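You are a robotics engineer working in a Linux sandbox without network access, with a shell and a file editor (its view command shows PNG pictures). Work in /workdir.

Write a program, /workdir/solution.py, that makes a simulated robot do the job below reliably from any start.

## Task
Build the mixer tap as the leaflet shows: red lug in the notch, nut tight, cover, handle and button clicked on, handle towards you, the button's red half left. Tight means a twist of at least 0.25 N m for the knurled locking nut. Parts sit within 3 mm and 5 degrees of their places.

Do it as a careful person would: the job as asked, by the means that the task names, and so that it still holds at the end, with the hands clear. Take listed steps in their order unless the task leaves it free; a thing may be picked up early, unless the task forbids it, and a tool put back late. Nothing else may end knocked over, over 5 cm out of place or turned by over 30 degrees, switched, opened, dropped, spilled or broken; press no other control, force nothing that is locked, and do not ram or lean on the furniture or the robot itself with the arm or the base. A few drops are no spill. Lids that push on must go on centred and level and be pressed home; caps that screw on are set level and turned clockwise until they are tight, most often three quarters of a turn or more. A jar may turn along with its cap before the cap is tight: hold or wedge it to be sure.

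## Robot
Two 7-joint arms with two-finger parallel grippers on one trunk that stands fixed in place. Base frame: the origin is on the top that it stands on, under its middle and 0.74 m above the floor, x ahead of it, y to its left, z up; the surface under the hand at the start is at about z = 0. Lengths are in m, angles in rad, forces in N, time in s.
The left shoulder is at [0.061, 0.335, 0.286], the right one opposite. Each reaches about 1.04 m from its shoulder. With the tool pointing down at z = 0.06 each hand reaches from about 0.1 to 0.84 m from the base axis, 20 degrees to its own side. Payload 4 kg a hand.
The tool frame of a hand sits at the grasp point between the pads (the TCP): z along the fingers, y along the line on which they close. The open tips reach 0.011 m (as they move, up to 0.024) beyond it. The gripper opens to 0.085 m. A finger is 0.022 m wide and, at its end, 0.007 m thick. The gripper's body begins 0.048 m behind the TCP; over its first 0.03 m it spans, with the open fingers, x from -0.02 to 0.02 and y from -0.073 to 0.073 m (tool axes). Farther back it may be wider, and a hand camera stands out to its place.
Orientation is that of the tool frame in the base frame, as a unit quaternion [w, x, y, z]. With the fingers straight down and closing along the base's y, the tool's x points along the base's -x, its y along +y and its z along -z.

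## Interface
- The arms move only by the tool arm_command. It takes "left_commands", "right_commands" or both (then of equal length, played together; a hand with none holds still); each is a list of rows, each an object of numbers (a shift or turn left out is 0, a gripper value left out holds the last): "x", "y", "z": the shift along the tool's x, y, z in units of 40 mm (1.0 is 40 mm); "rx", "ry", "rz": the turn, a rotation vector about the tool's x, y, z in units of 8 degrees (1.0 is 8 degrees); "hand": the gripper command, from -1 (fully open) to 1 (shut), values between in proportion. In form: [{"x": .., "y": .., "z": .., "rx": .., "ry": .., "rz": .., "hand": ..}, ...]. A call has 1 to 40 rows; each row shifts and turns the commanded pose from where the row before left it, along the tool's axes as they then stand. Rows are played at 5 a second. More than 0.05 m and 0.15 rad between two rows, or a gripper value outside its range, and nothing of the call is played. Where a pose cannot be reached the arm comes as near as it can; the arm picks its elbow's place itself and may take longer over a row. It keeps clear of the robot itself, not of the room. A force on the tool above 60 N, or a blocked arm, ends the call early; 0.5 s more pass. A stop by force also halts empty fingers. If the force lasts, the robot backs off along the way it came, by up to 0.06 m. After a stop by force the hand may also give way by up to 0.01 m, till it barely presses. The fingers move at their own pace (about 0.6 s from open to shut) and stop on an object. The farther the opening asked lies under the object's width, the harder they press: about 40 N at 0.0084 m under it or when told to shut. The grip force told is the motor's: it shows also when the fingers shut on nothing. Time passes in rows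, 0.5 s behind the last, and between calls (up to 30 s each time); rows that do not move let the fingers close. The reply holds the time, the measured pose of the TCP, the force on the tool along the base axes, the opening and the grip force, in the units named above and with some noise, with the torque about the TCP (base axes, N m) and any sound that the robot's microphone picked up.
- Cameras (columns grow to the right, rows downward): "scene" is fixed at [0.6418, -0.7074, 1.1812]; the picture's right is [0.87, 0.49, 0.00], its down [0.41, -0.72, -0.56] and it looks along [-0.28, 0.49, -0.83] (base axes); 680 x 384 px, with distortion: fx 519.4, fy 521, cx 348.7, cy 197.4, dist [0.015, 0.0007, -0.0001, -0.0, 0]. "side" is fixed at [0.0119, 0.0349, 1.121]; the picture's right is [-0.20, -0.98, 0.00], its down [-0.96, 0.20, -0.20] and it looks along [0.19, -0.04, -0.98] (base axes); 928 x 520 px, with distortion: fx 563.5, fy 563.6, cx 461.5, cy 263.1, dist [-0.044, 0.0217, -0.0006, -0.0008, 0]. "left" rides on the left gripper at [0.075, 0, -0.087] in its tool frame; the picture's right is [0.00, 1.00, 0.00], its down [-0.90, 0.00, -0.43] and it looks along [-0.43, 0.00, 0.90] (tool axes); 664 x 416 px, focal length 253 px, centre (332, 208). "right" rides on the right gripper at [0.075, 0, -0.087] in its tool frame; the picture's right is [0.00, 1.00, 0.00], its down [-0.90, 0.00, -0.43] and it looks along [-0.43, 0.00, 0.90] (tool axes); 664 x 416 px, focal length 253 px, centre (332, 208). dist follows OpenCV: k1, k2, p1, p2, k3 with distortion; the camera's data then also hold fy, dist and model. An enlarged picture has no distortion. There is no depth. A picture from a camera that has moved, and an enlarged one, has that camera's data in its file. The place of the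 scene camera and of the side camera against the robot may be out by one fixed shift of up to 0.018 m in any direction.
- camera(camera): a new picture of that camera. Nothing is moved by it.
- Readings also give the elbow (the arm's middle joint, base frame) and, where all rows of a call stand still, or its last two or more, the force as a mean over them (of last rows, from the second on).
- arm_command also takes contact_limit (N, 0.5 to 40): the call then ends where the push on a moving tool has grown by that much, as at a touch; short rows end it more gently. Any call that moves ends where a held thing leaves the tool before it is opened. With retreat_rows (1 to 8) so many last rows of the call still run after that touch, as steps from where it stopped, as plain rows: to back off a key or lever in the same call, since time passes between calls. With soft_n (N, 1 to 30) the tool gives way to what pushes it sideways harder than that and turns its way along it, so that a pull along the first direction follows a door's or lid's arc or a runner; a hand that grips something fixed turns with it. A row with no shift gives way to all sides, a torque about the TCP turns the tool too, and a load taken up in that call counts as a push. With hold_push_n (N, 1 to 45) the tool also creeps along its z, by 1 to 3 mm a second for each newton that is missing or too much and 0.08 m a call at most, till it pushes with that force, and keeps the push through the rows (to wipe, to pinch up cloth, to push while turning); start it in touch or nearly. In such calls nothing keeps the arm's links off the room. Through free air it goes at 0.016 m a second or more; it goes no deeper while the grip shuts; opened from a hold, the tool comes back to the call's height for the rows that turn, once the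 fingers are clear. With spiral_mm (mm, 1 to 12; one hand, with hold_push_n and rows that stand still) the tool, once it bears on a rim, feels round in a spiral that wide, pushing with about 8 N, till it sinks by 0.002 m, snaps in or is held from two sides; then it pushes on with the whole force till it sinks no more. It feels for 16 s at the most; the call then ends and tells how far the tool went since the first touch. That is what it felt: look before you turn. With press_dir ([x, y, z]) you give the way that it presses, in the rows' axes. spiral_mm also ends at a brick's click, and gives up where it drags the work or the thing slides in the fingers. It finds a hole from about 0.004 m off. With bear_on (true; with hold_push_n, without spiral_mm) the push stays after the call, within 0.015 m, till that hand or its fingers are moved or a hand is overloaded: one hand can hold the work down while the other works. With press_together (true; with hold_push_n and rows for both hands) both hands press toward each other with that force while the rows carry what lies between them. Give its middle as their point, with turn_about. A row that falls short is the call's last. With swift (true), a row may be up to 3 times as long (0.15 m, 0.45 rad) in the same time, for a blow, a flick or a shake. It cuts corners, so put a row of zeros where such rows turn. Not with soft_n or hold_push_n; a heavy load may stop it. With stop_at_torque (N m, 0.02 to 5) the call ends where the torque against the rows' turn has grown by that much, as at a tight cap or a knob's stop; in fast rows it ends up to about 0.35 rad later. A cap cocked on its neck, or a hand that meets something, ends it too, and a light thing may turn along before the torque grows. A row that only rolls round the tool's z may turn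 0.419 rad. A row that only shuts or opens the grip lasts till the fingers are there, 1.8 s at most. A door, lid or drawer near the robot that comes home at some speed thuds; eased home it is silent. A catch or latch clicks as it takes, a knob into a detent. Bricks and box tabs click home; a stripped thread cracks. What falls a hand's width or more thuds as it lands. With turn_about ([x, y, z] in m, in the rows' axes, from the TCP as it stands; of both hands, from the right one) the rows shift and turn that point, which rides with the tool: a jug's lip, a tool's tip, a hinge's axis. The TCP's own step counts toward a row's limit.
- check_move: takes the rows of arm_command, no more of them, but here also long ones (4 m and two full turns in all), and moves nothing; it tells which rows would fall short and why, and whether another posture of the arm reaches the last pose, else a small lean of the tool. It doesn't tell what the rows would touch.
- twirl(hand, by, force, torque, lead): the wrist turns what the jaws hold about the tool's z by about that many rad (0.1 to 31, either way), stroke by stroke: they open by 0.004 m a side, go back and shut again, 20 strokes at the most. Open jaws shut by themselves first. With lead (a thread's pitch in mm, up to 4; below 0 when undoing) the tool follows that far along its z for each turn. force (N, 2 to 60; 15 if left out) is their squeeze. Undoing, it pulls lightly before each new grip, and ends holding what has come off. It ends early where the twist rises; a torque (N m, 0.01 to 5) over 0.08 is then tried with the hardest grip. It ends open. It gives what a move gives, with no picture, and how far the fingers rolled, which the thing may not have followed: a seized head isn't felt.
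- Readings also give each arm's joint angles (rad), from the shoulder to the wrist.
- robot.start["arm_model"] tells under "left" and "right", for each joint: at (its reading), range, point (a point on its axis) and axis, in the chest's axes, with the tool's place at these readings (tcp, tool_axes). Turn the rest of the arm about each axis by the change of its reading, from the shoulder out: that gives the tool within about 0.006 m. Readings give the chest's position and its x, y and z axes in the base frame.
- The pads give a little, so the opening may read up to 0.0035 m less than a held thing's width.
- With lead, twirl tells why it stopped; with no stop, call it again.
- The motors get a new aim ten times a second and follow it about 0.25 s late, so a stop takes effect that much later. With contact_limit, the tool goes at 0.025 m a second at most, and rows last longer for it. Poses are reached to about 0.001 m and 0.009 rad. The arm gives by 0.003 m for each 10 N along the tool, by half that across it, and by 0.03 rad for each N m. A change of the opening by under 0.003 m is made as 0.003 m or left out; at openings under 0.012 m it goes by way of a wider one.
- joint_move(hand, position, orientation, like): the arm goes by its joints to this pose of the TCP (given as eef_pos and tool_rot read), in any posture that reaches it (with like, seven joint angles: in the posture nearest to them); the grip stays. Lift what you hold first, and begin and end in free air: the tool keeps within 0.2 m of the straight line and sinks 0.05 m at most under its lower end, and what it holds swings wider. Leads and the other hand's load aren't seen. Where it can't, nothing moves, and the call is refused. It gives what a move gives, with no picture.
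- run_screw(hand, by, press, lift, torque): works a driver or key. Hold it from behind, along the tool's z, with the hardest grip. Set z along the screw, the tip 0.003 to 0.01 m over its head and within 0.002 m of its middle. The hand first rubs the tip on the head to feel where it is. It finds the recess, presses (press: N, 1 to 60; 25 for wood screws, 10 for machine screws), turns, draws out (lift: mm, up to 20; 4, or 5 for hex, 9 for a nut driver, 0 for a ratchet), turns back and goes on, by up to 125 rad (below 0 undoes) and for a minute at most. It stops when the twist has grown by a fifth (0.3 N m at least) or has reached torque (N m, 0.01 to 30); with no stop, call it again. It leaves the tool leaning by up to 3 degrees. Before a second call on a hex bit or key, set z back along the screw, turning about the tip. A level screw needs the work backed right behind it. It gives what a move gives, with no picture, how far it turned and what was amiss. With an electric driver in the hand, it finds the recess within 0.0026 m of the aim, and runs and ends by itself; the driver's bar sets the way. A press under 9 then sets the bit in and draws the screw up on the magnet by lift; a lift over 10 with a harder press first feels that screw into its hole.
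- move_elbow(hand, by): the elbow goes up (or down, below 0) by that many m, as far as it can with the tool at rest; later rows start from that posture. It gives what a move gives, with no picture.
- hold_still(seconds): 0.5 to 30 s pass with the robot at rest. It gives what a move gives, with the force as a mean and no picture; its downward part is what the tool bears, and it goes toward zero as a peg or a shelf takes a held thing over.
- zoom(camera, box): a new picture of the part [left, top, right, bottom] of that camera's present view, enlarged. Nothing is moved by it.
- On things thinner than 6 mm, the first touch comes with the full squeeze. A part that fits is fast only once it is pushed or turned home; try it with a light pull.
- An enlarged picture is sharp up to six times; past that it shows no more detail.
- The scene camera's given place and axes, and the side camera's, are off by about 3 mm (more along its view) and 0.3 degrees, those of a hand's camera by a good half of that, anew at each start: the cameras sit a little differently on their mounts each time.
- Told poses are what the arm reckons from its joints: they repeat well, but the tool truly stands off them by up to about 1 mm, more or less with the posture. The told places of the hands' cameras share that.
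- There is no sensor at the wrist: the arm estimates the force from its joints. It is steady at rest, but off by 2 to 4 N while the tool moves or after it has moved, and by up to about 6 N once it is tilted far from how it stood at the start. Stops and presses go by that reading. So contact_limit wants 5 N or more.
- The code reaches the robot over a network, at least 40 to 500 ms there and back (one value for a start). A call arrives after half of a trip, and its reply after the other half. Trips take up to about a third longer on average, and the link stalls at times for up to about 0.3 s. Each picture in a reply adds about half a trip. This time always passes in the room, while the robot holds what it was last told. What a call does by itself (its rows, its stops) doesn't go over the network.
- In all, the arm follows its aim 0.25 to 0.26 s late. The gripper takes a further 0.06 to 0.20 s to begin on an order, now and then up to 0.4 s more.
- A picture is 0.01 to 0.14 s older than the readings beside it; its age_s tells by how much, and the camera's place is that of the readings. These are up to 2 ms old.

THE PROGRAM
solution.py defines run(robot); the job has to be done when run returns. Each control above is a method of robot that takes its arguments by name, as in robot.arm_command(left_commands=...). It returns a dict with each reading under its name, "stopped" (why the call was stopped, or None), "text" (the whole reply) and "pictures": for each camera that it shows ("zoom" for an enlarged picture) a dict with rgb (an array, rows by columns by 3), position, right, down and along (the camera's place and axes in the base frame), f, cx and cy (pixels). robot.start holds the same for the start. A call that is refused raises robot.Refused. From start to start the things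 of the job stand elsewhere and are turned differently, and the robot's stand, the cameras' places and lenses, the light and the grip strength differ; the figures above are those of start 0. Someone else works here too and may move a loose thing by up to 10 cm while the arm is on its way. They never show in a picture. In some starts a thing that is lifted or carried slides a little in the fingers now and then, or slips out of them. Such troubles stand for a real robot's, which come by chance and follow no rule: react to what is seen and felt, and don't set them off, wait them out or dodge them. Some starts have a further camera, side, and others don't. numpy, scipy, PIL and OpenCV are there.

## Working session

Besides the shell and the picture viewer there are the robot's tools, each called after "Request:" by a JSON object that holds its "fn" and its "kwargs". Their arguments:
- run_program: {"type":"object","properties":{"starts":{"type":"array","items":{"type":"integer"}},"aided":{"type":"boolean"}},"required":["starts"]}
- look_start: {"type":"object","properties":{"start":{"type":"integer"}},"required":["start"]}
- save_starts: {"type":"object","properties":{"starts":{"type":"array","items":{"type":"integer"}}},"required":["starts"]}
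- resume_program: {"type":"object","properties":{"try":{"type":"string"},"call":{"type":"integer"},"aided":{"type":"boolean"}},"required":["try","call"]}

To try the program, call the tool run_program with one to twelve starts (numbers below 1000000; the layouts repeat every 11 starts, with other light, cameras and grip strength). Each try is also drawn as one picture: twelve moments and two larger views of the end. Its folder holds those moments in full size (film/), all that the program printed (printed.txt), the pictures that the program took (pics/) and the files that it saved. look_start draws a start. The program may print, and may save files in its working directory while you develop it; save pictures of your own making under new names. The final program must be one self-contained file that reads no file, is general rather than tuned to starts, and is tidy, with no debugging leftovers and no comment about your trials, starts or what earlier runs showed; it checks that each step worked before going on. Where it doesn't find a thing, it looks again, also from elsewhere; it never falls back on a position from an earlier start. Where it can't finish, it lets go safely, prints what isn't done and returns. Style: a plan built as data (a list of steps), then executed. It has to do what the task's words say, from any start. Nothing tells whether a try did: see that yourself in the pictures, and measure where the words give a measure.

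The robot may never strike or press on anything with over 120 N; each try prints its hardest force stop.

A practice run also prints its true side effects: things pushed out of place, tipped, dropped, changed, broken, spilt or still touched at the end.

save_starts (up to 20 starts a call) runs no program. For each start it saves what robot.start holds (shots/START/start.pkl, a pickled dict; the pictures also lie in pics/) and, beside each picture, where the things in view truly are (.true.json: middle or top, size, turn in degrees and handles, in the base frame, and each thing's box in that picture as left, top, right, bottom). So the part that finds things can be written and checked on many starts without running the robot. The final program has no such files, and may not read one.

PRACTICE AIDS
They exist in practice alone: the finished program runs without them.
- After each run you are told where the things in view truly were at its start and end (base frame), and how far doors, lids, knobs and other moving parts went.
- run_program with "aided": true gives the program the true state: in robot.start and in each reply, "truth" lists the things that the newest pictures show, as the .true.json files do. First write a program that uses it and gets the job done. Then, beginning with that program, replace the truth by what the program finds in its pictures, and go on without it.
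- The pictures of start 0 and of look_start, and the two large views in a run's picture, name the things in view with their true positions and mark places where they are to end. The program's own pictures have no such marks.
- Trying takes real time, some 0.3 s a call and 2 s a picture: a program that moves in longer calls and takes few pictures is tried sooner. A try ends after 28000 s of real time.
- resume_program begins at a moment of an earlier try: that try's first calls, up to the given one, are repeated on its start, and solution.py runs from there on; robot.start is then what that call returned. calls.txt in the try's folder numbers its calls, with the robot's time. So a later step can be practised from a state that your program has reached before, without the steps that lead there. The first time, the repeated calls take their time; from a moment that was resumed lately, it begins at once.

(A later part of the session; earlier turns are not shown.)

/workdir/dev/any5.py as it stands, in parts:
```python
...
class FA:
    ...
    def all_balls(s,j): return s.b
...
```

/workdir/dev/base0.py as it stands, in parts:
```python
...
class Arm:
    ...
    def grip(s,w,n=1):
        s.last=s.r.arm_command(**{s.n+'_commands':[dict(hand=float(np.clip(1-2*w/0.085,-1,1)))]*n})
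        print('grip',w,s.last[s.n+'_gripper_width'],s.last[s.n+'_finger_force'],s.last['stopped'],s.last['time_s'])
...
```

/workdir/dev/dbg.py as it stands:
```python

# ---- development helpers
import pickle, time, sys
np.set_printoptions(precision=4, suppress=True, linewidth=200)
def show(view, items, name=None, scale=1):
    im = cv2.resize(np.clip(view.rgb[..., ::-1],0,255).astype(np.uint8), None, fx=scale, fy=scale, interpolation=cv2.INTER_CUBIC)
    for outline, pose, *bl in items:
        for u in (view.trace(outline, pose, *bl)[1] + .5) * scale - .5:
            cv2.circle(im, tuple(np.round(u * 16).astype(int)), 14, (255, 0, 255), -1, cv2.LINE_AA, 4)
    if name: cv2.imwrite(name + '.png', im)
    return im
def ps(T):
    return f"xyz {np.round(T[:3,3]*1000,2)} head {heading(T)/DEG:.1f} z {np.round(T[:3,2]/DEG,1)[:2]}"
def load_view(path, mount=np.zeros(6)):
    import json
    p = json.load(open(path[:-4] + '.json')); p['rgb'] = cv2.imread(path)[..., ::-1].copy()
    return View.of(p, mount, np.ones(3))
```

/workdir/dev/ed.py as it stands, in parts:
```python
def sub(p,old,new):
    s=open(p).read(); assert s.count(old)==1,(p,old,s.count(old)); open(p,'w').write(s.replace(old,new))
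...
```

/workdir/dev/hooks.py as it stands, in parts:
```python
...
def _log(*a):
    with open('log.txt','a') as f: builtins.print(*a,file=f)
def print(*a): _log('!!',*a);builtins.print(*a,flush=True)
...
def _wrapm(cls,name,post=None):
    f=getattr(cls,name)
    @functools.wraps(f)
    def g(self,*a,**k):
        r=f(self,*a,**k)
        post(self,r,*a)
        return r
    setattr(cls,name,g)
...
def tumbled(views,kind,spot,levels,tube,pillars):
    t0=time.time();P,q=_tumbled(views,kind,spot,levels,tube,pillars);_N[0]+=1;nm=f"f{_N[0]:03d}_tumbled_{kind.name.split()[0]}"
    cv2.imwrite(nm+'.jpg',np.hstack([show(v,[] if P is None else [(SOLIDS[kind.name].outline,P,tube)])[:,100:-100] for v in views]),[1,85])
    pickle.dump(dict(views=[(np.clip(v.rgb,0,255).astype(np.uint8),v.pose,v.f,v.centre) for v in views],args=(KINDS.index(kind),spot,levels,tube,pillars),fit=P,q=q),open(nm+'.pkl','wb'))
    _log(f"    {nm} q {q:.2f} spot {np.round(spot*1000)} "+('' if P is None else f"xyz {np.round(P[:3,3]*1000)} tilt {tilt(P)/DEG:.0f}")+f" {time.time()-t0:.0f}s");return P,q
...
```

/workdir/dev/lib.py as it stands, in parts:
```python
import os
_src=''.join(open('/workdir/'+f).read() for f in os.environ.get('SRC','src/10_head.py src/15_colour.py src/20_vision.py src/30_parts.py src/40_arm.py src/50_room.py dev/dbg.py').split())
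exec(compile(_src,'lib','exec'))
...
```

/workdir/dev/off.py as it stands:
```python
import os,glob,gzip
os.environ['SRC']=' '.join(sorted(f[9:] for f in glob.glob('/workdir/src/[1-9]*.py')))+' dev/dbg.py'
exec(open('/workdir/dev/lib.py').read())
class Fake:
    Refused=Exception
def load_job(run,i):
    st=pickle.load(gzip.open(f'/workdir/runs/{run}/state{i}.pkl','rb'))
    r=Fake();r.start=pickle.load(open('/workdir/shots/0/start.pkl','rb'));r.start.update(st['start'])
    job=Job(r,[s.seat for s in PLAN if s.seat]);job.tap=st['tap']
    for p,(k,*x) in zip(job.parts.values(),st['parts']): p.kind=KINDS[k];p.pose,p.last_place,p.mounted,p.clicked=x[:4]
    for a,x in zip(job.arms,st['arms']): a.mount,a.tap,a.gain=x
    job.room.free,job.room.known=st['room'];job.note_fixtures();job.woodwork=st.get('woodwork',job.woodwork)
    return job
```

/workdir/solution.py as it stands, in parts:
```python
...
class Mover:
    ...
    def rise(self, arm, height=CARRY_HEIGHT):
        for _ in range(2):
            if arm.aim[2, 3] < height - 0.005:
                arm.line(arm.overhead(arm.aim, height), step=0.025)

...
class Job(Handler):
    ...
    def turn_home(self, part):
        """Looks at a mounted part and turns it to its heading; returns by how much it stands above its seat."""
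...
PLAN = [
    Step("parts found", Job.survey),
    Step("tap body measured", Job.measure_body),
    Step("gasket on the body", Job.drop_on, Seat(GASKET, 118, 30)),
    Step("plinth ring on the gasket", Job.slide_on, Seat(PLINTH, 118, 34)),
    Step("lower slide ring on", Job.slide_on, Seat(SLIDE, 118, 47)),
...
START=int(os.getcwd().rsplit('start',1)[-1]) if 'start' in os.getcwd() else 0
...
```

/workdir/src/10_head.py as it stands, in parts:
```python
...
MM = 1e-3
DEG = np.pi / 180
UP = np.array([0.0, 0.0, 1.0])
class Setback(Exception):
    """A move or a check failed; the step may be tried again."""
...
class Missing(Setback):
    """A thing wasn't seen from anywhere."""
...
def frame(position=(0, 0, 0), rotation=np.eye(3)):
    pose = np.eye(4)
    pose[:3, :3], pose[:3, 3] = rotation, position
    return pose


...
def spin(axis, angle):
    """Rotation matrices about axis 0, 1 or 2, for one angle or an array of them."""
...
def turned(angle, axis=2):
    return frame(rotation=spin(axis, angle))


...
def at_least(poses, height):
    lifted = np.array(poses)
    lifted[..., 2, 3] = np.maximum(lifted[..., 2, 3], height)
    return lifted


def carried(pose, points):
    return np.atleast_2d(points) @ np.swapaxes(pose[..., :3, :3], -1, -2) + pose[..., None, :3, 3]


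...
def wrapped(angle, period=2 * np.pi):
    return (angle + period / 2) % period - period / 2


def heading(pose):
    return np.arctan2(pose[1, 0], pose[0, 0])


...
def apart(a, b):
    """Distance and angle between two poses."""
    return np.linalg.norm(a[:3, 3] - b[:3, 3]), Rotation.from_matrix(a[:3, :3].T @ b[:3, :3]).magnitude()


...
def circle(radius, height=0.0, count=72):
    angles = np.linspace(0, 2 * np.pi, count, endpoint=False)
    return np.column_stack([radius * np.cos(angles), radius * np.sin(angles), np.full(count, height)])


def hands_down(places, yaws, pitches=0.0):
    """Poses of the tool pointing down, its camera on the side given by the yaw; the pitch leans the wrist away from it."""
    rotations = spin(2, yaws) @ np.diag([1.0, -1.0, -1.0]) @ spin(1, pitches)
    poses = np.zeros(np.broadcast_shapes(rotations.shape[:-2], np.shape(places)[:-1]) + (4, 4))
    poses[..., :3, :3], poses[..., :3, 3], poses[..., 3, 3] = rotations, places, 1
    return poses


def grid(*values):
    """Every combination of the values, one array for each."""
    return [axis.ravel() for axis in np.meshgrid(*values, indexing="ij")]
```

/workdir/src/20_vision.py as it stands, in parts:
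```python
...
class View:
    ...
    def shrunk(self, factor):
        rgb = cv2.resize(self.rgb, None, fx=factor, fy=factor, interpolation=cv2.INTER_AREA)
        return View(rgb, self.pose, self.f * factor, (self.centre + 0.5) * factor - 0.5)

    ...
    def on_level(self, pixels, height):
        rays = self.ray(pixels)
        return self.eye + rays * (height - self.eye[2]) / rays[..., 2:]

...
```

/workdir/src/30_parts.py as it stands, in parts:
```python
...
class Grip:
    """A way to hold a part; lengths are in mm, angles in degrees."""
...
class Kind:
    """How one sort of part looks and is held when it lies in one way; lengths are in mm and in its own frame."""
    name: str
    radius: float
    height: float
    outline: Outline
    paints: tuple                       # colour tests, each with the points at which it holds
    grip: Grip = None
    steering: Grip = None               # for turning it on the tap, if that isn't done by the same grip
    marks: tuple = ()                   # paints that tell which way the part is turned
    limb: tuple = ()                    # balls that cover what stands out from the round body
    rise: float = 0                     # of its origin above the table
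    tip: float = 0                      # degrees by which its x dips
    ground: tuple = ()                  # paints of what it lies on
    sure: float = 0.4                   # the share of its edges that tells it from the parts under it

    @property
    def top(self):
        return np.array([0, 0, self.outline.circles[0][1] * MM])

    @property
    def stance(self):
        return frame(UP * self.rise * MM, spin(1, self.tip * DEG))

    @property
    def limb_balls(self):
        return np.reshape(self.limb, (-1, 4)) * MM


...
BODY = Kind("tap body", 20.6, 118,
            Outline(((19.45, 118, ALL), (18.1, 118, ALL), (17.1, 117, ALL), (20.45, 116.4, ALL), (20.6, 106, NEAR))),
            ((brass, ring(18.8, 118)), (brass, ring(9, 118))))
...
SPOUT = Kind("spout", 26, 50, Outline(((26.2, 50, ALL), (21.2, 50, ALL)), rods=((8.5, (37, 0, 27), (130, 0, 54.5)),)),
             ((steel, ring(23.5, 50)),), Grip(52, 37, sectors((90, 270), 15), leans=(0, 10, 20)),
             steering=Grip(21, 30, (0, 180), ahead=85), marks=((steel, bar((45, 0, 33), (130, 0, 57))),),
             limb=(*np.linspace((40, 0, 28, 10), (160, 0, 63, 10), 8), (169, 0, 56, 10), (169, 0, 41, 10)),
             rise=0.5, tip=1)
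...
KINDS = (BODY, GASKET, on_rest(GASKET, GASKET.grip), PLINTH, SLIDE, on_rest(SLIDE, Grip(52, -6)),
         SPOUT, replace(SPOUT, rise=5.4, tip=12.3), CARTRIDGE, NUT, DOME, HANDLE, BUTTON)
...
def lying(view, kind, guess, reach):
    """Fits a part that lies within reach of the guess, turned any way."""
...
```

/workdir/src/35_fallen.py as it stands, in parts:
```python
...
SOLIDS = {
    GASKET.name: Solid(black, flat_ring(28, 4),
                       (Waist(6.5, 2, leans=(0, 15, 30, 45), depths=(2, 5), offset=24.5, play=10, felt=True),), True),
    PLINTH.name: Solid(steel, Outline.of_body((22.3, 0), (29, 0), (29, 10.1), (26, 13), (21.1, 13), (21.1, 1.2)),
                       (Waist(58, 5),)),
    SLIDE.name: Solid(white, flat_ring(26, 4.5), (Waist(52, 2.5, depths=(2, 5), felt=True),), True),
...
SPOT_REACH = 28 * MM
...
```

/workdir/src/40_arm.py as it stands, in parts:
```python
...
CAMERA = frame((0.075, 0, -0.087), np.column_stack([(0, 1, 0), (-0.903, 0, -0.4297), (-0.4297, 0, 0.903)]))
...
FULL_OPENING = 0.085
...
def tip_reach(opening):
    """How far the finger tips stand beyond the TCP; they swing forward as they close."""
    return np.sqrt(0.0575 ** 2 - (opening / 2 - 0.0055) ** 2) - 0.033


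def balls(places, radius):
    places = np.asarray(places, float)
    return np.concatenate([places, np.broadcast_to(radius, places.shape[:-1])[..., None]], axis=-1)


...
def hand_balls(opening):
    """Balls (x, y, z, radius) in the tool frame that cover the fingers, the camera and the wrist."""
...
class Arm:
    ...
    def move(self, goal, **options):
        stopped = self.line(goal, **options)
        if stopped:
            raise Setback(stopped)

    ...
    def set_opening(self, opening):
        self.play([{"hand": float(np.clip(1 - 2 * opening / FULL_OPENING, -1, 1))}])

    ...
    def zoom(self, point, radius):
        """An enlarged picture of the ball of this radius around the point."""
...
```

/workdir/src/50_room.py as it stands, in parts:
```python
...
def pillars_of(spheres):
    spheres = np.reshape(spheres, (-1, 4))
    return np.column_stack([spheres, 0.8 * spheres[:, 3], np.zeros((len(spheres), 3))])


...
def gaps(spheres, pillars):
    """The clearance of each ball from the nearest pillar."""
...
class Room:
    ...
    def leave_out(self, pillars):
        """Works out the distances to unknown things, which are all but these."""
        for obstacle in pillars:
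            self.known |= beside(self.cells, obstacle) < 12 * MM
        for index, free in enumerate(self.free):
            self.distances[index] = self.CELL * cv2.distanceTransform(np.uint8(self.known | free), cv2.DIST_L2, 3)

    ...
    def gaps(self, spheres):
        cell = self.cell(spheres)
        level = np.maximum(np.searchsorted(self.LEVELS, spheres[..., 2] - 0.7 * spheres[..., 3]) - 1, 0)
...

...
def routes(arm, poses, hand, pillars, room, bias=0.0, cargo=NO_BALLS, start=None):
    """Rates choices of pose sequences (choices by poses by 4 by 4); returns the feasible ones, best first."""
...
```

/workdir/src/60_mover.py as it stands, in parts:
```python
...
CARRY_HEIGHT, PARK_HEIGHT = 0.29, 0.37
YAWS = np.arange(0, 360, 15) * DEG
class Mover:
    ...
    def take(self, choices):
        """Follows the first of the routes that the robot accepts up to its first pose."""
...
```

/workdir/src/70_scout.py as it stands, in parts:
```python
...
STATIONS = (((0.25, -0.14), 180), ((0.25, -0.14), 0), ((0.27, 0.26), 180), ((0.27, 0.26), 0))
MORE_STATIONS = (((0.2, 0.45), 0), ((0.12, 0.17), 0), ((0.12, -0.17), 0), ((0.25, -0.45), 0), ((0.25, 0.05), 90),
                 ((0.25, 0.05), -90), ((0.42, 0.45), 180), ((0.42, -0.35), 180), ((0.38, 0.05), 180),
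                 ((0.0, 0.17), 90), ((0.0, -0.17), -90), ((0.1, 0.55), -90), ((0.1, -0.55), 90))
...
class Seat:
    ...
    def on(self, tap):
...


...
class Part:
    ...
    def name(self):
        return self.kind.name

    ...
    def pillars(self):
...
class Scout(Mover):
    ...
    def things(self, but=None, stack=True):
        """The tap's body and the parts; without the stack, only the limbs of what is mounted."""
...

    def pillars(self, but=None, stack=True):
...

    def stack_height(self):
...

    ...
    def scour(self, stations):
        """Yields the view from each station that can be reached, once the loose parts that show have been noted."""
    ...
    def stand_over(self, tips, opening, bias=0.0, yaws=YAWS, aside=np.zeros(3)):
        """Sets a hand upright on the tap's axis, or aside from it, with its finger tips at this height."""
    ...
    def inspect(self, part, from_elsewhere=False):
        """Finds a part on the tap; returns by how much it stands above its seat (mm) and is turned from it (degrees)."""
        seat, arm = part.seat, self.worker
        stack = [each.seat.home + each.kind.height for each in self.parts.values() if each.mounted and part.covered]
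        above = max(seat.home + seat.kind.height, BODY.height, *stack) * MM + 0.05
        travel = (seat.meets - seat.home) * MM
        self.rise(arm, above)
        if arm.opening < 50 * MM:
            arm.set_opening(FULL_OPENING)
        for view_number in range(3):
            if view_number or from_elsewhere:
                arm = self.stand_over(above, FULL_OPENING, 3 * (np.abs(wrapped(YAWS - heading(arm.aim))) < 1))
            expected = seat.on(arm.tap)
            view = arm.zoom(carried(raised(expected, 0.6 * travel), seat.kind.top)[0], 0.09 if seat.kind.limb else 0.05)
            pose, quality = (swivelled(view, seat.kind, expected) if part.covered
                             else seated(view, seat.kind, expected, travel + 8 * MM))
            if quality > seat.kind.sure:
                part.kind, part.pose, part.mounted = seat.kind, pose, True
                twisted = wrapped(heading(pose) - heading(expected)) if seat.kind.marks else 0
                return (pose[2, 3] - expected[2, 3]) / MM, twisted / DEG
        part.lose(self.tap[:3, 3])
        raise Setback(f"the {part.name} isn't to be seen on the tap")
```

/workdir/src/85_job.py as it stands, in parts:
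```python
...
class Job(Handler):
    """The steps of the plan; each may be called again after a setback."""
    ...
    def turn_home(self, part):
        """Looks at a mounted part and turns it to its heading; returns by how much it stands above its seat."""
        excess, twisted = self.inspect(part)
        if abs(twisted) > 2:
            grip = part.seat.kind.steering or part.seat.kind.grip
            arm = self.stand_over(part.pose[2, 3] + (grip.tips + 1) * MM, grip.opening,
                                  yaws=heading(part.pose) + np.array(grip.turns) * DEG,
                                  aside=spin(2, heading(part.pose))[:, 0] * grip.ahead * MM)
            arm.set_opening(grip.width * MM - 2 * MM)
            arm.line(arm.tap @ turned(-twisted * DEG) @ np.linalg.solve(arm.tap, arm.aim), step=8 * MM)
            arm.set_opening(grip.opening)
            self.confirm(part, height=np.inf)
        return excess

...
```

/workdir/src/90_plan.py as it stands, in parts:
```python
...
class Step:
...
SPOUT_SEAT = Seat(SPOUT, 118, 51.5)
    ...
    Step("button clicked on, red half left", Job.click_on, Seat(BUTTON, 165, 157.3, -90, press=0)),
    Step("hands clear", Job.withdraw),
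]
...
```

```bash
cd /workdir && cp -r src src_bak_ctx8 && cat dev/hooks.py && cat > src/75_seeker.py <<'E'
# ---------------------------------------------------------------- finding a part that was lost

MOST_LOOKS = 24
WIDE_BERTH = np.array([0, 0, 0, 1, 1, 0, 0, 0]) * 10 * MM       # added to a pillar


class Seeker(Scout):
    """Finds a part again that was moved or dropped, whichever way it lies now."""

    def find_again(self, part):
        place, tried, eyes = part.last_place[:2], [], []
        towards = np.arctan2(place[1], place[0]) / DEG
        others = sorted(STATIONS + MORE_STATIONS, key=lambda station: np.linalg.norm(station[0] - place))
        over_tap = np.linalg.norm(place - self.tap[:2, 3]) < 0.06
        on_tap = [self.tap[:3, 3] + UP * (self.stack_height() - 0.035)] * int(over_tap)
        for view in self.scour([(place, towards), (place, towards + 180), *others]):
            upright, part.pose = [] if part.pose is None else [part.pose[:3, 3] * [1, 1, 0]], None
            for spot in upright + self.odd_spots(view, part) + on_tap:
                if len(tried) < MOST_LOOKS and sum(np.linalg.norm(spot - other) < SPOT_REACH for other in tried) < 2:
                    tried.append(spot)
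                    with suppress(Setback):
                        return self.examine(part, spot, eyes)
        raise Missing(f"not found: {part.name}")

    def odd_spots(self, view, part, count=2):
        """Places where a view from above shows edges and the part's colour, and nothing is known to stand."""
        small = view.shrunk(1 / 3)
        edged = cv2.dilate(np.linalg.norm(small.directions, axis=-1), np.ones((3, 3))) > 0.8
        pixels = np.argwhere(edged & (SOLIDS[part.name].colour(small.rgb) > 0.5))
        sights = balls([small.on_level(pixels[:, ::-1], height) for height in np.arange(0.003, 0.4, 0.012)], 0)
        known = np.vstack([self.frame_parts, *self.brackets, self.things(),
                           *(pillars_of(arm.all_balls(arm.joints)) for arm in self.arms)])
        new = (self.room.gaps(sights) > 0).all(0)
        new[new] = (gaps(sights[:, new], known) > 4 * MM).all(0)
        marked, spots = np.zeros(edged.shape), []
        distances = np.linalg.norm((sights[0, new, :3] - part.last_place)[:, :2], axis=1)
        marked[tuple(pixels[new].T)] = 0.15 / np.hypot(0.15, distances)
        spread = np.hypot(part.kind.radius, part.kind.height / 2) / 3
        for _ in range(count):
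            _, area, _, pixel = cv2.minMaxLoc(cv2.GaussianBlur(marked, (0, 0), spread) * 2 * np.pi * spread ** 2)
            if area > spread:
                spots.append(small.on_level(pixel, 0.02) * [1, 1, 0])
            cv2.circle(marked, pixel, int(1.5 * spread), 0, -1)
        return spots

    def look_round(self, spot, radius, earlier_eyes):
        """Close views of the spot from three sides, if possible from other places than the earlier ones."""
        height, yaw, turn, side = grid((0.1, 0.14, 0.19), YAWS, np.array([100, 60, 30]) * DEG, range(5))
        places = spot + np.vstack([(0, 0, 0), circle(0.05, count=4)])[side] + UP * height[:, None]
        lifts, turns, halts = np.outer((0.1, 0.05, *[0] * 9), UP), np.append((0, 0), np.linspace(0, 2, 9)), [2, 6, 10]
        poses = hands_down(places[:, None] + lifts, yaw[:, None] + np.outer(turn, turns))
        poses[:, 0] = at_least(poses[:, 0], CARRY_HEIGHT)
        eyes = (poses[:, halts] @ CAMERA)[..., :3, 3]
        hidden = (gaps(balls(np.linspace(spot + UP * 0.05, eyes, 12), 5 * MM), self.things()) < 0).any(0)
        stale = gaps(balls(eyes, 0), pillars_of(balls(np.reshape(earlier_eyes, (-1, 3)), 0.03))) < 0
        bias = 8 * height - 1.5 * turn + 0.5 * (side > 0) + (hidden + 0.4 * stale).sum(-1)
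        route = self.take(route for arm in self.arms for route in routes(
            arm, poses, hand_balls(FULL_OPENING), self.pillars() + WIDE_BERTH, self.room,
            bias + 0.3 * (arm is not self.worker)))
        if route.arm.opening < FULL_OPENING - 5 * MM:
            route.arm.set_opening(FULL_OPENING)
        for pose in route.poses[halts]:
            route.arm.move(pose)
            yield route.arm.zoom(spot + UP * 0.02, radius)

    def supported(self, kind, pose):
        """Tells whether a part in this pose would lie in known space, on the table or on something that stands there."""
        corners = carried(pose, SOLIDS[kind.name].corners)
        nearest = min(corners[:, 2].min(), gaps(balls(corners, 0), np.vstack([self.things(), *self.woodwork])).min())
        return nearest < 8 * MM and self.room.gaps(balls(carried(pose, kind.top / 2), 0))[0] > 0

    def examine(self, part, spot, eyes):
        """Notes how the part lies on the spot, or up to some 35 mm above it; adds the camera's places to eyes."""
        kind = part.seat.kind
        views = list(self.look_round(spot, 0.105 if kind.limb else kind.radius * MM + 0.045, eyes))
        eyes += [view.eye for view in views]
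        tube = np.append(self.tap[:2, 3], [min(self.stack_height(), BODY.height * MM), 0.022])
        pose, quality = tumbled(views, kind, spot, spot[2] + np.arange(3) * 0.014, tube, self.things())
        if quality < 0.4 or not self.supported(kind, pose):
            raise Setback(f"the {kind.name} isn't there")
        part.kind, part.pose, part.askew = kind, pose, True
        flat = frame(pose[:3, 3] * [1, 1, 0], spin(2, heading(pose)))
        usual = max((lying(view, lay, flat @ lay.stance, 3 * MM) for lay in KINDS if lay.name == kind.name for view in views),
                    key=lambda each: each.score)
        if usual.score > 0.3 and apart(usual.pose, pose)[0] < 4 * MM and usual.pose[:3, 2] @ pose[:3, 2] > np.cos(8 * DEG):
            part.kind, part.pose, part.askew = usual.kind, usual.pose, False
        self.room.leave_out(self.pillars())


E
cat dev/g3.py; ls runs/*/f*tumbled*.pkl | wc -l
```

```text
# ---- development hooks
import functools, os
_N=[0];_JOB=[None];_TRUTH={};_CALLS=[0]
import builtins
def _log(*a):
    with open('log.txt','a') as f: builtins.print(*a,file=f)
def print(*a): _log('!!',*a);builtins.print(*a,flush=True)
def _wrapfit(name):
    f=globals()[name]
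    @functools.wraps(f)
    def g(view,kind,guess,*a,**k):
        r=f(view,kind,guess,*a,**k)
        if view.size[0]>1000: return r
        P,q=(r.pose,r.score) if isinstance(r,Sighting) else r
        _N[0]+=1;nm=f"f{_N[0]:03d}_{name}_{kind.name.split()[0]}"
        im=show(view,[(kind.outline,P)]);cv2.imwrite(nm+'.jpg',im,[1,90])
        job=_JOB[0];arm=min(job.arms,key=lambda a:np.linalg.norm((a.pose@CAMERA)[:3,3]-view.eye))
        pickle.dump(dict(rgb=np.clip(view.rgb,0,255).astype(np.uint8),pose=view.pose,f=view.f,centre=view.centre,kind=KINDS.index(kind),guess=guess,args=a,fit=P,q=q,tool=arm.pose,opening=arm.opening),open(nm+'.pkl','wb'))
        _log(f"    {nm} q {q:.2f} {ps(P)} | d {np.round((P[:3,3]-guess[:3,3])*1000,1)} {apart(P,guess)[1]/DEG:.1f}deg")
        return r
    globals()[name]=g
for _n in ('lying','sighted','gripped','seated','swivelled'): _wrapfit(_n)
class _Rb:
    def __init__(s,r): s._r=r
    def __getattr__(s,k):
        f=getattr(s._r,k)
        if not callable(f) or k=='Refused': return f
        def g(**a):
            _CALLS[0]+=1
            try: r=f(**a)
            except s._r.Refused as e:
                _log('    REFUSED',k,e);raise
            if k=='check_move' and 'short' in r['text'] and len(list(a.values())[0])>1: _log('    CHECK',r['text'][:200])
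            if k in('arm_command','joint_move','twirl','hold_still'):
                n=a.get('hand') or ('left' if 'left_commands' in a else 'right')
                ex=" ".join(l for l in r["text"].split("\n") if not l.startswith(("left_","right_","time_s","chest","left joints","right joints"))).strip().replace("the force on the tool changed by as much as was asked; the commanded pose now lies on the row's line, as far along as the tool got","TOUCH")
                o={x:y for x,y in a.items() if x not in('left_commands','right_commands','hand','position','orientation','like')}
                rows=a.get(n+'_commands',[]);hand=[round(x['hand'],2) for x in rows if 'hand' in x]
                if VERBOSE or r['stopped'] or 'sound' in ex or o:
                    _log(f"   #{_CALLS[0]} t{r['time_s']:.0f} {n[0]} {k[:5]}{len(rows)} {o or ''}{hand or ''} p{np.round(np.array(r[n+'_eef_pos'])*1000,1)} F{np.round(r[n+'_force'],1)} w{r[n+'_gripper_width']*1000:.1f} {ex[:300]}")
            return r
        return g
VERBOSE=True
def _wrapm(cls,name,post=None):
    f=getattr(cls,name)
    @functools.wraps(f)
    def g(self,*a,**k):
        r=f(self,*a,**k)
        post(self,r,*a)
        return r
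    setattr(cls,name,g)
def _desc(T):
    z=T[:3,2];return f"yaw {heading(T)/DEG:.0f} lean {np.arccos(-z[2])/DEG:.0f}"
_wrapm(Mover,'take',lambda s,r,*a:_log(f"  take {r.arm.name} cost {r.cost:.2f} {_desc(r.poses[-1])} swivel {r.joints[0][2]:.2f}"))
_wrapm(Scout,'calibrate',lambda s,r,arm:_log('  calib',arm.name,np.round(arm.mount*1000,1),ps(arm.tap)))
_wrapm(Job,'lower',lambda s,r,*a:_log(f'  lower to {a[1]:.1f} -> {r:.1f}'))
_wrapm(Scout,'survey',lambda s,r,*a:_log('  search:',ps(s.tap),'\n'+'\n'.join(f"      {p.kind.name} {p.kind.rise} {ps(p.pose) if p.pose is not None else None}" for p in s.loose())))
def _still(arm,part):
    view = arm.zoom(carried(part.pose, part.kind.top)[0], (part.kind.radius + 22) * MM)
    ol=SOLIDS[part.name].outline if part.askew else part.kind.outline
    P,q=refine([view], ol, part.pose, (MM, MM, MM, 0.01, 0.01, 0.01))
    _N[0]+=1;nm=f"f{_N[0]:03d}_still_{part.name.split()[0]}";cv2.imwrite(nm+'.jpg',show(view,[(ol,P)]),[1,85])
    _log(f"    {nm} q {q:.2f} d {np.round((P[:3,3]-part.pose[:3,3])*1000,1)}");return q>0.25
Scout.still_there=staticmethod(_still)
_achieve=achieve
_wrapm(Scout,'inspect',lambda s,r,p,*a:_log(f'  inspect {p.name} {r[0]:.1f} mm {r[1]:.1f} deg'))
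_wrapm(Handler,'carry',lambda s,r,*a:_log(f'  carried, tcp z {s.load.arm.aim[2,3]:.3f} {_desc(r.poses[-1])}'))
_tumbled=tumbled
def tumbled(views,kind,spot,levels,tube,pillars):
    t0=time.time();P,q=_tumbled(views,kind,spot,levels,tube,pillars);_N[0]+=1;nm=f"f{_N[0]:03d}_tumbled_{kind.name.split()[0]}"
    cv2.imwrite(nm+'.jpg',np.hstack([show(v,[] if P is None else [(SOLIDS[kind.name].outline,P,tube)])[:,100:-100] for v in views]),[1,85])
    pickle.dump(dict(views=[(np.clip(v.rgb,0,255).astype(np.uint8),v.pose,v.f,v.centre) for v in views],args=(KINDS.index(kind),spot,levels,tube,pillars),fit=P,q=q),open(nm+'.pkl','wb'))
    _log(f"    {nm} q {q:.2f} spot {np.round(spot*1000)} "+('' if P is None else f"xyz {np.round(P[:3,3]*1000)} tilt {tilt(P)/DEG:.0f}")+f" {time.time()-t0:.0f}s");return P,q
_wrapm(Seeker,'odd_spots',lambda s,r,v,p:(_log('  odd spots',np.round(np.reshape(r,(-1,3))[:,:2]*1000).tolist()),cv2.imwrite(f'mosaic{_CALLS[0]}.jpg',show(v,[]))))
_wrapm(Seeker,'examine',lambda s,r,p,spot:_log('  examine',r,'askew' if p.askew else ''))
_set_down=Handler.set_down
def _sd(self,*a):
    l=self.load;_log(f"  set down at tilt {tilt(SOLIDS[l.part.name].landings(np.linalg.inv(l.held)[None],hand_balls(l.grip.opening))[0])/DEG:.0f} from {tilt(l.pose)/DEG:.0f}");_set_down(self,*a)
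Handler.set_down=_sd
def _state(job):
    return dict(woodwork=job.woodwork,brackets=job.brackets,tap=job.tap,parts=[(KINDS.index(p.kind),p.pose,p.last_place,p.mounted,p.clicked) for p in job.parts.values()],
        arms=[(a.mount,a.tap,a.gain) for a in job.arms],worker=job.arms.index(job.worker),room=(job.room.free,job.room.known),start={k:job.robot.start[k] for k in('arm_model','pictures')})
def achieve(job,step):
    _JOB[0]=job;i=PLAN.index(step)
    if RESUME and i<RESUME[1]: return True
    if RESUME and i==RESUME[1]:
        st=_ST[0];job.tap=st['tap'];job.worker=job.arms[st['worker']]
        for p,(k,*r) in zip(job.parts.values(),st['parts']): p.kind=KINDS[k];p.pose,p.last_place,p.mounted,p.clicked=r
        for a,x in zip(job.arms,st['arms']): a.mount,a.tap,a.gain=x
        job.room.free,job.room.known=st['room'];job.note_fixtures();job.woodwork=st.get('woodwork',job.woodwork)
    if RESUME and i==RESUME[1]: TWEAK(job)
    import gzip;pickle.dump(_state(job),gzip.open(f'state{i}.pkl','wb',1))
    _log(f"=== {i} {step.goal} (call {_CALLS[0]}, t {job.arms[0].readings['time_s']:.0f}, real {time.time()-_T0:.0f})")
    if STOP is not None and i>=STOP: return True
    return _achieve(job,step)
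_run=run;_ST=[None];_T0=time.time()
RESUME=None;STOP=None;TWEAK=lambda job:None
def run(robot):
    if RESUME:
        import gzip;_ST[0]=pickle.load(gzip.open(f'/workdir/{RESUME[0]}/state{RESUME[1]}.pkl','rb'));robot.start.update(_ST[0]['start'])
    _run(_Rb(robot))
START=int(os.getcwd().rsplit('start',1)[-1]) if 'start' in os.getcwd() else 0
LAYOUT={0:'033_start33',1:'031_start23',2:'031_start24',3:'033_start36',4:'033_start37',5:'033_start38',6:'033_start39',7:'027_start7',8:'027_start8',9:'027_start9',10:'031_start21'}
def quick_survey(job):
    import gzip;st=pickle.load(gzip.open(f'/workdir/runs/{LAYOUT[START%11]}/state1.pkl','rb'));job.tap=st['tap']
    for p,(k,*r) in zip(job.parts.values(),st['parts']): p.kind=KINDS[k];p.pose,p.last_place,p.mounted,p.clicked=r
    job.room.free,job.room.known=st['room'];job.note_fixtures()
def quick(): PLAN[0]=Step('quick',quick_survey)
exec(open('/workdir/dev/off.py').read())
for f in sys.argv[1:]:
    d=pickle.load(open(f,'rb'))
    k=KINDS[d['args'][0]];vs=[View(r.astype(np.float32),*x) for r,*x in d['views']];t0=time.time()
    P,q=tumbled(vs,k,*d['args'][1:])
    print(f[5:-4],round(d['q'],2),'->',round(q,2),np.round(P[:3,3]*1000),round(tilt(P)/DEG),f"{time.time()-t0:.1f}s")
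251
```

```bash
cd /workdir && cat dev/ed.py && python3 - <<'E'
exec(open('dev/ed.py').read())
sub('dev/hooks.py',"_wrapm(Seeker,'examine',lambda s,r,p,spot:_log('  examine',r,'askew' if p.askew else ''))","_wrapm(Seeker,'examine',lambda s,r,p,spot,eyes:_log('  examine found','askew' if p.askew else ''))\n_wrapm(Seeker,'supported',lambda s,r,*a:_log('  supported',r))")
sub('src/30_parts.py',"steering=Grip(21, 30, (0, 180), ahead=85)","steering=Grip(21, 44, (0, 180), ahead=130)")
sub('src/70_scout.py',"""            if view_number or from_elsewhere:
                arm = self.stand_over(above, FULL_OPENING, 3 * (np.abs(wrapped(YAWS - heading(arm.aim))) < 1))
""","""            fresh = (view_number or from_elsewhere) * (np.abs(wrapped(YAWS - heading(arm.aim))) < 1)
            if fresh.any() or part.covered:
                along_limb = part.covered * np.abs(np.cos(YAWS - heading(self.tap)))
                arm = self.stand_over(above, FULL_OPENING, 3 * (fresh + along_limb))
""")
sub('src/90_plan.py',"""    Step("hands clear", Job.withdraw),""","""    Step("spout still towards the robot", Job.straighten, SPOUT_SEAT),
    Step("hands clear", Job.withdraw),""")
E
cat > dev/h2.py <<'E'
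exec(open('/workdir/dev/off.py').read())
for run in ['057_start%d'%i for i in range(58,67)]+['058_start67','058_start68']:
    job=load_job(run,14)
    part=job.parts[SPOUT_SEAT];grip=SPOUT.steering
    out=[]
    for tw in (-25,-8,0,8,25):
        part.pose=SPOUT_SEAT.on(job.tap)@turned(tw*DEG)
        ch=[]
        for arm in job.arms:
            tools=hands_down(arm.tap[:3,3]+spin(2,heading(part.pose))[:,0]*grip.ahead*MM+UP*(part.pose[2,3]+(grip.tips+1)*MM+tip_reach(grip.opening)),heading(part.pose)+np.array(grip.turns)*DEG)
            ch+=routes(arm,np.stack([at_least(tools,CARRY_HEIGHT),tools],axis=1),hand_balls(grip.opening),job.pillars(stack=False),job.room)
        ch.sort(key=lambda r:r.cost)
        out.append(' '.join(f"{r.arm.name[0]}{r.choice}:{r.cost:.1f}" for r in ch[:2]))
    print(run,np.round(job.tap[:2,3]*1000),round(heading(job.tap)/DEG),' | '.join(out))
E
python3 dev/h2.py
grep -h "tumbled" runs/*/log.txt | awk '{print $3}' | sort | uniq -c | tr '\n' ';'
```

```text
def sub(p,old,new):
    s=open(p).read(); assert s.count(old)==1,(p,old,s.count(old)); open(p,'w').write(s.replace(old,new))
def between(p,a,b,new):
    s=open(p).read(); i=s.index(a); j=s.index(b,i) if b else len(s); open(p,'w').write(s[:i]+new+s[j:])
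057_start58 [ 255. -101.] -180 l1:0.5 l0:0.7 | l1:0.6 l0:0.7 | l1:0.6 l0:0.7 | l1:0.6 l0:0.6 | l1:0.5 l0:0.6
057_start59 [205. -51.] -180  |  | l1:3.6 l0:4.7 | l1:0.7 l0:0.7 | l1:0.5 l0:0.7
057_start60 [255.   1.] 180 r0:0.5 r1:0.6 | r0:0.5 l1:0.7 | r0:0.4 l1:0.6 | r0:0.5 l1:0.6 | l1:0.5 l0:0.6
057_start61 [255. -50.] -180 r0:0.4 l1:0.5 | l1:0.5 l0:0.6 | l1:0.5 l0:0.6 | l1:0.5 l0:0.6 | l1:0.4 l0:0.6
057_start62 [180. 103.] 135 r1:1.2 | r1:1.2 | r1:0.9 | r1:0.9 r0:1.1 | r0:0.5 r1:0.7
057_start63 [ 255. -100.] -180 l1:0.5 l0:0.7 | l1:0.6 l0:0.6 | l1:0.6 l0:0.7 | l1:0.6 l0:0.6 | l1:0.5 l0:0.7
057_start64 [256. -99.] 180 l1:0.5 l0:0.6 | l1:0.5 l0:0.6 | l1:0.5 l0:0.6 | l1:0.5 l0:0.6 | l1:0.5 l0:0.6
057_start65 [254. 200.] 180  | r1:1.2 | r0:0.6 r1:0.8 | r0:0.5 r1:0.8 | r0:0.5 r1:0.6
057_start66 [ 254. -100.] 180 l1:0.5 l0:0.6 | l1:0.6 l0:0.6 | l1:0.6 l0:0.6 | l1:0.6 l0:0.6 | l1:0.5 l0:0.6
058_start67 [205. -50.] -180  |  | l1:3.5 l0:4.6 | l1:0.6 l0:0.7 | l1:0.5 l0:0.7
058_start68 [255.   0.] 180 r0:0.5 r1:0.7 | r0:0.5 l1:0.7 | r0:0.5 l1:0.6 | r0:0.5 l1:0.6 | l1:0.5 l0:0.7
     16 0.00;      2 0.13;      1 0.14;      3 0.15;      1 0.16;      1 0.19;      2 0.20;      3 0.21;      3 0.22;      8 0.23;      7 0.24;     12 0.25;      6 0.26;     13 0.27;      5 0.28;      5 0.29;      2 0.30;      3 0.31;      3 0.32;      2 0.33;      6 0.34;      2 0.35;      2 0.36;      1 0.37;      3 0.38;      1 0.39;      2 0.40;      2 0.43;      1 0.46;      1 0.48;      2 0.53;      2 0.54;      2 0.55;      4 0.56;      1 0.57;      2 0.59;      1 0.61;      3 0.62;      2 0.63;      5 0.64;      6 0.65;      3 0.66;      7 0.67;      7 0.68;      6 0.69;      8 0.70;      6 0.71;      3 0.72;      7 0.73;      3 0.74;      3 0.75;      4 0.76;      4 0.77;     10 0.78;      5 0.79;      6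 0.80;      5 0.81;      3 0.82;      2 0.83;      3 0.84;      2 0.85;      1 0.87;      1 0.90;      1 0.91;      2 0.92;
```

```bash
cd /workdir && python3 - <<'E'
exec(open('dev/ed.py').read())
sub('src/30_parts.py',"steering=Grip(21, 44, (0, 180), ahead=130), marks=","steering=tuple(Grip(21, 5 + 0.3 * ahead, (0, 180), ahead=ahead) for ahead in (85, 100, 110, 120, 135)),\n             marks=")
sub('src/30_parts.py',"    steering: Grip = None               # for turning it on the tap, if that isn't done by the same grip","    steering: tuple = ()                # grips for turning it on the tap, if that isn't done by the usual one")
sub('src/85_job.py',"""            grip = part.seat.kind.steering or part.seat.kind.grip
            arm = self.stand_over(part.pose[2, 3] + (grip.tips + 1) * MM, grip.opening,
                                  yaws=heading(part.pose) + np.array(grip.turns) * DEG,
                                  aside=spin(2, heading(part.pose))[:, 0] * grip.ahead * MM)
""","""            grips = part.seat.kind.steering or (part.seat.kind.grip,)
            ways = np.array([(grip.ahead, 0, grip.tips + 1, turn) for grip in grips for turn in grip.turns])
            grip, facing = grips[0], heading(part.pose)
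            arm = self.stand_over(part.pose[2, 3], grip.opening, 0.01 * ways[:, 0], facing + ways[:, 3] * DEG,
                                  carried(turned(facing), ways[:, :3] * MM))
""")
E
cat > dev/h2.py <<'E'
exec(open('/workdir/dev/off.py').read())
for run in ['057_start%d'%i for i in range(58,67)]+['058_start67','058_start68']:
    job=load_job(run,14)
    part=job.parts[SPOUT_SEAT];grips=SPOUT.steering
    ways = np.array([(grip.ahead, 0, grip.tips + 1, turn) for grip in grips for turn in grip.turns]);grip=grips[0]
    out=[]
    for tw in (-25,-8,0,8,25):
        part.pose=SPOUT_SEAT.on(job.tap)@turned(tw*DEG);facing=heading(part.pose)
        ch=[]
        for arm in job.arms:
            tools=hands_down(arm.tap[:3,3]+carried(turned(facing), ways[:, :3] * MM)+UP*(part.pose[2,3]+tip_reach(grip.opening)),facing+ways[:,3]*DEG)
            ch+=routes(arm,np.stack([at_least(tools,CARRY_HEIGHT),tools],axis=1),hand_balls(grip.opening),job.pillars(stack=False),job.room,0.01*ways[:,0])
        ch.sort(key=lambda r:r.cost)
        out.append(' '.join(f"{r.arm.name[0]}{ways[r.choice,0]:.0f}/{ways[r.choice,3]:.0f}:{r.cost:.1f}" for r in ch[:1]))
    print(run,np.round(job.tap[:2,3]*1000),round(heading(job.tap)/DEG),' | '.join(out))
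E
python3 dev/h2.py
```

```text
057_start58 [ 255. -101.] -180 l120/180:1.8 | l135/180:2.0 | l135/180:2.0 | l135/180:2.0 | l120/180:1.8
057_start59 [205. -51.] -180 r110/0:2.0 | l120/180:2.3 | l120/180:2.3 | l135/180:2.0 | l120/180:1.8
057_start60 [255.   1.] 180 r120/0:1.7 | r120/0:1.9 | r135/0:1.9 | r135/0:1.9 | l120/180:1.8
057_start61 [255. -50.] -180 r120/0:1.7 | l135/180:1.9 | l135/180:1.9 | l135/180:1.9 | l120/180:1.7
057_start62 [180. 103.] 135 r120/180:2.1 | r120/180:2.4 | r120/180:2.4 | r135/180:2.2 | r120/0:1.8
057_start63 [ 255. -100.] -180 l120/180:1.8 | l135/180:2.0 | l135/180:2.0 | l135/180:2.0 | l120/180:1.8
057_start64 [256. -99.] 180 l120/180:1.8 | l135/180:1.9 | l135/180:1.9 | l135/180:1.9 | l120/180:1.8
057_start65 [254. 200.] 180 r110/180:2.8 | r120/180:2.3 | r135/0:2.0 | r135/0:1.9 | r120/0:1.8
057_start66 [ 254. -100.] 180 l120/180:1.8 | l135/180:2.0 | l135/180:2.0 | l135/180:2.0 | l120/180:1.8
058_start67 [205. -50.] -180 l110/180:1.8 | l120/180:2.1 | l120/180:2.2 | l135/180:2.0 | l120/180:1.8
058_start68 [255.   0.] 180 r120/0:1.7 | r135/0:1.9 | r120/0:1.9 | r135/0:1.9 | l120/180:1.8
```

```bash
cd /workdir && cat > dev/twist.py <<'E'
_straighten=Job.straighten;_TW=[0]
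def _st2(job,part):
    _TW[0]+=1
    if _TW[0]==2:
        real=job.inspect
        job.inspect=lambda p,*a:(real(p,*a)[0],(-9,12)[START%2]);job.confirm=lambda *a,**k:None
        job.turn_home(part);del job.inspect,job.confirm
        _log('  -- twisted by dev');job.rise(job.worker)
    _straighten(job,part)
PLAN[:]=[replace(s,action=_st2) if s.action is _straighten else s for s in PLAN]
E
./mk.sh "$(cat dev/twist.py)" && cat mk.sh build.sh && python3 -c "import ast;ast.parse(open('solution.py').read())"
```

```text
#!/bin/bash
# dev build; extra python lines as arguments
cd /workdir; cat src/[1-9]*.py dev/dbg.py dev/hooks.py > solution.py; for l in "$@"; do echo "$l" >> solution.py; done; python3 -m py_compile solution.py && rm -rf __pycache__; python3 -m pyflakes solution.py 2>/dev/null | head
#!/bin/bash
# usage: build.sh files...  -> solution.py
cd /workdir; cat "$@" > solution.py; python3 -m py_compile solution.py && rm -rf __pycache__
```

Request:
{"fn": "run_program", "kwargs": {"starts": [59,62,65,66]}}

```text
start 59: the program ran to its end; ended at 861 s after 475 calls; force stops 0; side effects: none; picture: runs/059_start59/film.png
truly, at the start (base frame, m): base gasket middle [0.201, 0.278, 0.016], turned -93.0 degrees; plinth ring middle [-0.029, 0.094, 0.007], turned -91.0 degrees; slide ring middle [0.195, 0.192, 0.016], turned -93.0 degrees; swivel spout middle [0.263, -0.058, 0.037], turned -156.0 degrees; slide ring middle [0.19, 0.106, 0.016], turned -93.0 degrees; valve cartridge middle [0.248, 0.391, 0.036], turned 154.0 degrees; knurled locking nut middle [0.403, 0.224, 0.008], turned 101.0 degrees; dome cover middle [0.354, -0.421, 0.012], turned 2.0 degrees; tap handle middle [0.21, -0.241, 0.017], turned 87.0 degrees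; hot and cold button middle [0.285, -0.325, 0.006], turned -10.0 degrees; mixer tap leaflet middle [0.51, -0.047, 0.133], turned -86.0 degrees; tap carton middle [0.58, 0.42, 0.035], turned -86.0 degrees; ring rest middle [0.195, 0.192, 0.007], turned -93.0 degrees
truly, at the end (base frame, m): base gasket middle [0.205, -0.05, 0.032], turned 16.0 degrees; plinth ring middle [0.205, -0.05, 0.041], turned -143.0 degrees; slide ring middle [0.206, -0.051, 0.049], turned -60.0 degrees; swivel spout middle [0.127, -0.05, 0.087], turned -90.0 degrees; slide ring middle [0.204, -0.05, 0.105], turned -120.0 degrees; valve cartridge middle [0.203, -0.05, 0.116], turned -91.0 degrees; knurled locking nut middle [0.205, -0.05, 0.115], turned 80.0 degrees; dome cover middle [0.205, -0.05, 0.12], turned 77.0 degrees; tap handle middle [0.17, -0.05, 0.153], turned -91.0 degrees; hot and cold button middle [0.205, -0.05, 0.164], turned -90.0 degrees; mixer tap leaflet middle [0.51, -0.047, 0.133], turned -86.0 degrees; ring rest middle [0.199, 0.193, 0.007], turned -92.0 degrees; prop block middle [0.175, -0.373, 0.017], turned -90.0 degrees
gasket on the body: the part slipped out of the fingers
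The tap is built.

start 62: the program ran to its end; ended at 726 s after 423 calls; force stops 0; side effects: none; picture: runs/059_start62/film.png
truly, at the start (base frame, m): base gasket middle [0.404, 0.308, 0.016], turned -118.0 degrees; plinth ring middle [0.132, 0.243, 0.007], turned 76.0 degrees; slide ring middle [0.364, 0.232, 0.016], turned -118.0 degrees; swivel spout middle [-0.072, 0.119, 0.025], turned -33.0 degrees; slide ring middle [0.324, 0.156, 0.016], turned -118.0 degrees; valve cartridge middle [0.446, 0.14, 0.036], turned 169.0 degrees; knurled locking nut middle [0.329, 0.354, 0.008], turned -90.0 degrees; dome cover middle [0.071, -0.191, 0.012], turned -142.0 degrees; tap handle middle [0.238, -0.029, 0.017], turned 165.0 degrees; hot and cold button middle [0.098, -0.09, 0.006], turned 118.0 degrees; mixer tap leaflet middle [0.424, -0.089, 0.133], turned -136.0 degrees; ring rest middle [0.364, 0.232, 0.007], turned -118.0 degrees
truly, at the end (base frame, m): base gasket middle [0.18, 0.103, 0.032], turned 154.0 degrees; plinth ring middle [0.18, 0.102, 0.041], turned 46.0 degrees; slide ring middle [0.18, 0.102, 0.049], turned -74.0 degrees; swivel spout middle [0.124, 0.157, 0.087], turned -134.0 degrees; slide ring middle [0.18, 0.102, 0.104], turned -89.0 degrees; valve cartridge middle [0.179, 0.103, 0.116], turned -135.0 degrees; knurled locking nut middle [0.18, 0.102, 0.115], turned -158.0 degrees; dome cover middle [0.18, 0.102, 0.12], turned 8.0 degrees; tap handle middle [0.156, 0.126, 0.153], turned -135.0 degrees; hot and cold button middle [0.18, 0.102, 0.164], turned -135.0 degrees; ring rest middle [0.366, 0.232, 0.007], turned -119.0 degrees; mixer tap leaflet middle [0.424, -0.089, 0.133], turned -136.0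 degrees; prop block middle [-0.069, -0.105, 0.017], turned -135.0 degrees
The tap is built.

start 65: the program ran to its end; ended at 947 s after 475 calls; force stops 0; side effects: none; picture: runs/059_start65/film.png
truly, at the start (base frame, m): base gasket middle [0.255, 0.562, 0.016], turned -59.0 degrees; plinth ring middle [0.407, 0.288, 0.007], turned 74.0 degrees; slide ring middle [0.3, 0.489, 0.016], turned -59.0 degrees; swivel spout middle [0.195, 0.16, 0.036], turned 25.0 degrees; slide ring middle [0.345, 0.416, 0.016], turned -59.0 degrees; valve cartridge middle [0.074, 0.448, 0.036], turned -72.0 degrees; knurled locking nut middle [0.051, 0.224, 0.008], turned 114.0 degrees; dome cover middle [0.289, 0.01, 0.012], turned 171.0 degrees; tap handle middle [0.391, 0.168, 0.017], turned 129.0 degrees; hot and cold button middle [0.419, 0.073, 0.006], turned -150.0 degrees; mixer tap leaflet middle [0.566, 0.233, 0.133], turned -91.0 degrees; prop block middle [0.225, -0.123, 0.017], turned -90.0 degrees; ring rest middle [0.3, 0.489, 0.007], turned -59.0 degrees
truly, at the end (base frame, m): base gasket middle [0.255, 0.2, 0.032], turned 134.0 degrees; plinth ring middle [0.255, 0.2, 0.041], turned 89.0 degrees; slide ring middle [0.255, 0.2, 0.105], turned 151.0 degrees; swivel spout middle [0.177, 0.201, 0.086], turned -90.0 degrees; slide ring middle [0.255, 0.2, 0.049], turned -45.0 degrees; valve cartridge middle [0.253, 0.2, 0.116], turned -90.0 degrees; knurled locking nut middle [0.255, 0.2, 0.115], turned 4.0 degrees; dome cover middle [0.255, 0.2, 0.12], turned 142.0 degrees; tap handle middle [0.22, 0.199, 0.153], turned -89.0 degrees; hot and cold button middle [0.255, 0.2, 0.164], turned -89.0 degrees; mixer tap leaflet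 middle [0.566, 0.233, 0.133], turned -91.0 degrees; ring rest middle [0.301, 0.491, 0.007], turned -60.0 degrees; prop block middle [0.225, -0.123, 0.017], turned -90.0 degrees
The tap is built.

start 66: the program ran to its end; ended at 840 s after 481 calls; force stops 0; side effects: none; picture: runs/059_start66/film.png
truly, at the start (base frame, m): base gasket middle [0.3, 0.277, 0.016], turned -103.0 degrees; plinth ring middle [0.454, 0.182, 0.007], turned -124.0 degrees; slide ring middle [0.281, 0.193, 0.016], turned -103.0 degrees; swivel spout middle [0.135, -0.094, 0.025], turned 175.0 degrees; slide ring middle [0.262, 0.109, 0.016], turned -103.0 degrees; valve cartridge middle [0.385, -0.094, 0.036], turned 128.0 degrees; knurled locking nut middle [0.179, 0.221, 0.008], turned -7.0 degrees; dome cover middle [0.334, -0.371, 0.012], turned 140.0 degrees; tap handle middle [0.205, -0.274, 0.017], turned 72.0 degrees; hot and cold button middle [0.342, -0.294, 0.006], turned -140.0 degrees; tap carton middle [0.63, 0.37, 0.035], turned -86.0 degrees; mixer tap leaflet middle [0.596, -0.152, 0.133], turned -97.0 degrees; ring rest middle [0.281, 0.193, 0.007], turned -103.0 degrees
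truly, at the end (base frame, m): base gasket middle [0.255, -0.1, 0.032], turned -32.0 degrees; plinth ring middle [0.255, -0.101, 0.041], turned -133.0 degrees; slide ring middle [0.254, -0.1, 0.105], turned 154.0 degrees; swivel spout middle [0.177, -0.1, 0.086], turned -90.0 degrees; slide ring middle [0.255, -0.1, 0.049], turned -151.0 degrees; valve cartridge middle [0.254, -0.1, 0.116], turned -89.0 degrees; knurled locking nut middle [0.255, -0.1, 0.115], turned -127.0 degrees; dome cover middle [0.255, -0.1, 0.12], turned -161.0 degrees; tap handle middle [0.221, -0.099, 0.153], turned -91.0 degrees; hot and cold button middle [0.255, -0.1, 0.164], turned -90.0 degrees; mixer tap leaflet middle [0.596, -0.152, 0.133], turned -97.0 degrees; ring rest middle [0.28, 0.194, 0.007], turned -102.0 degrees; prop block middle [0.225, -0.423, 0.017], turned -90.0 degrees
The tap is built.
```

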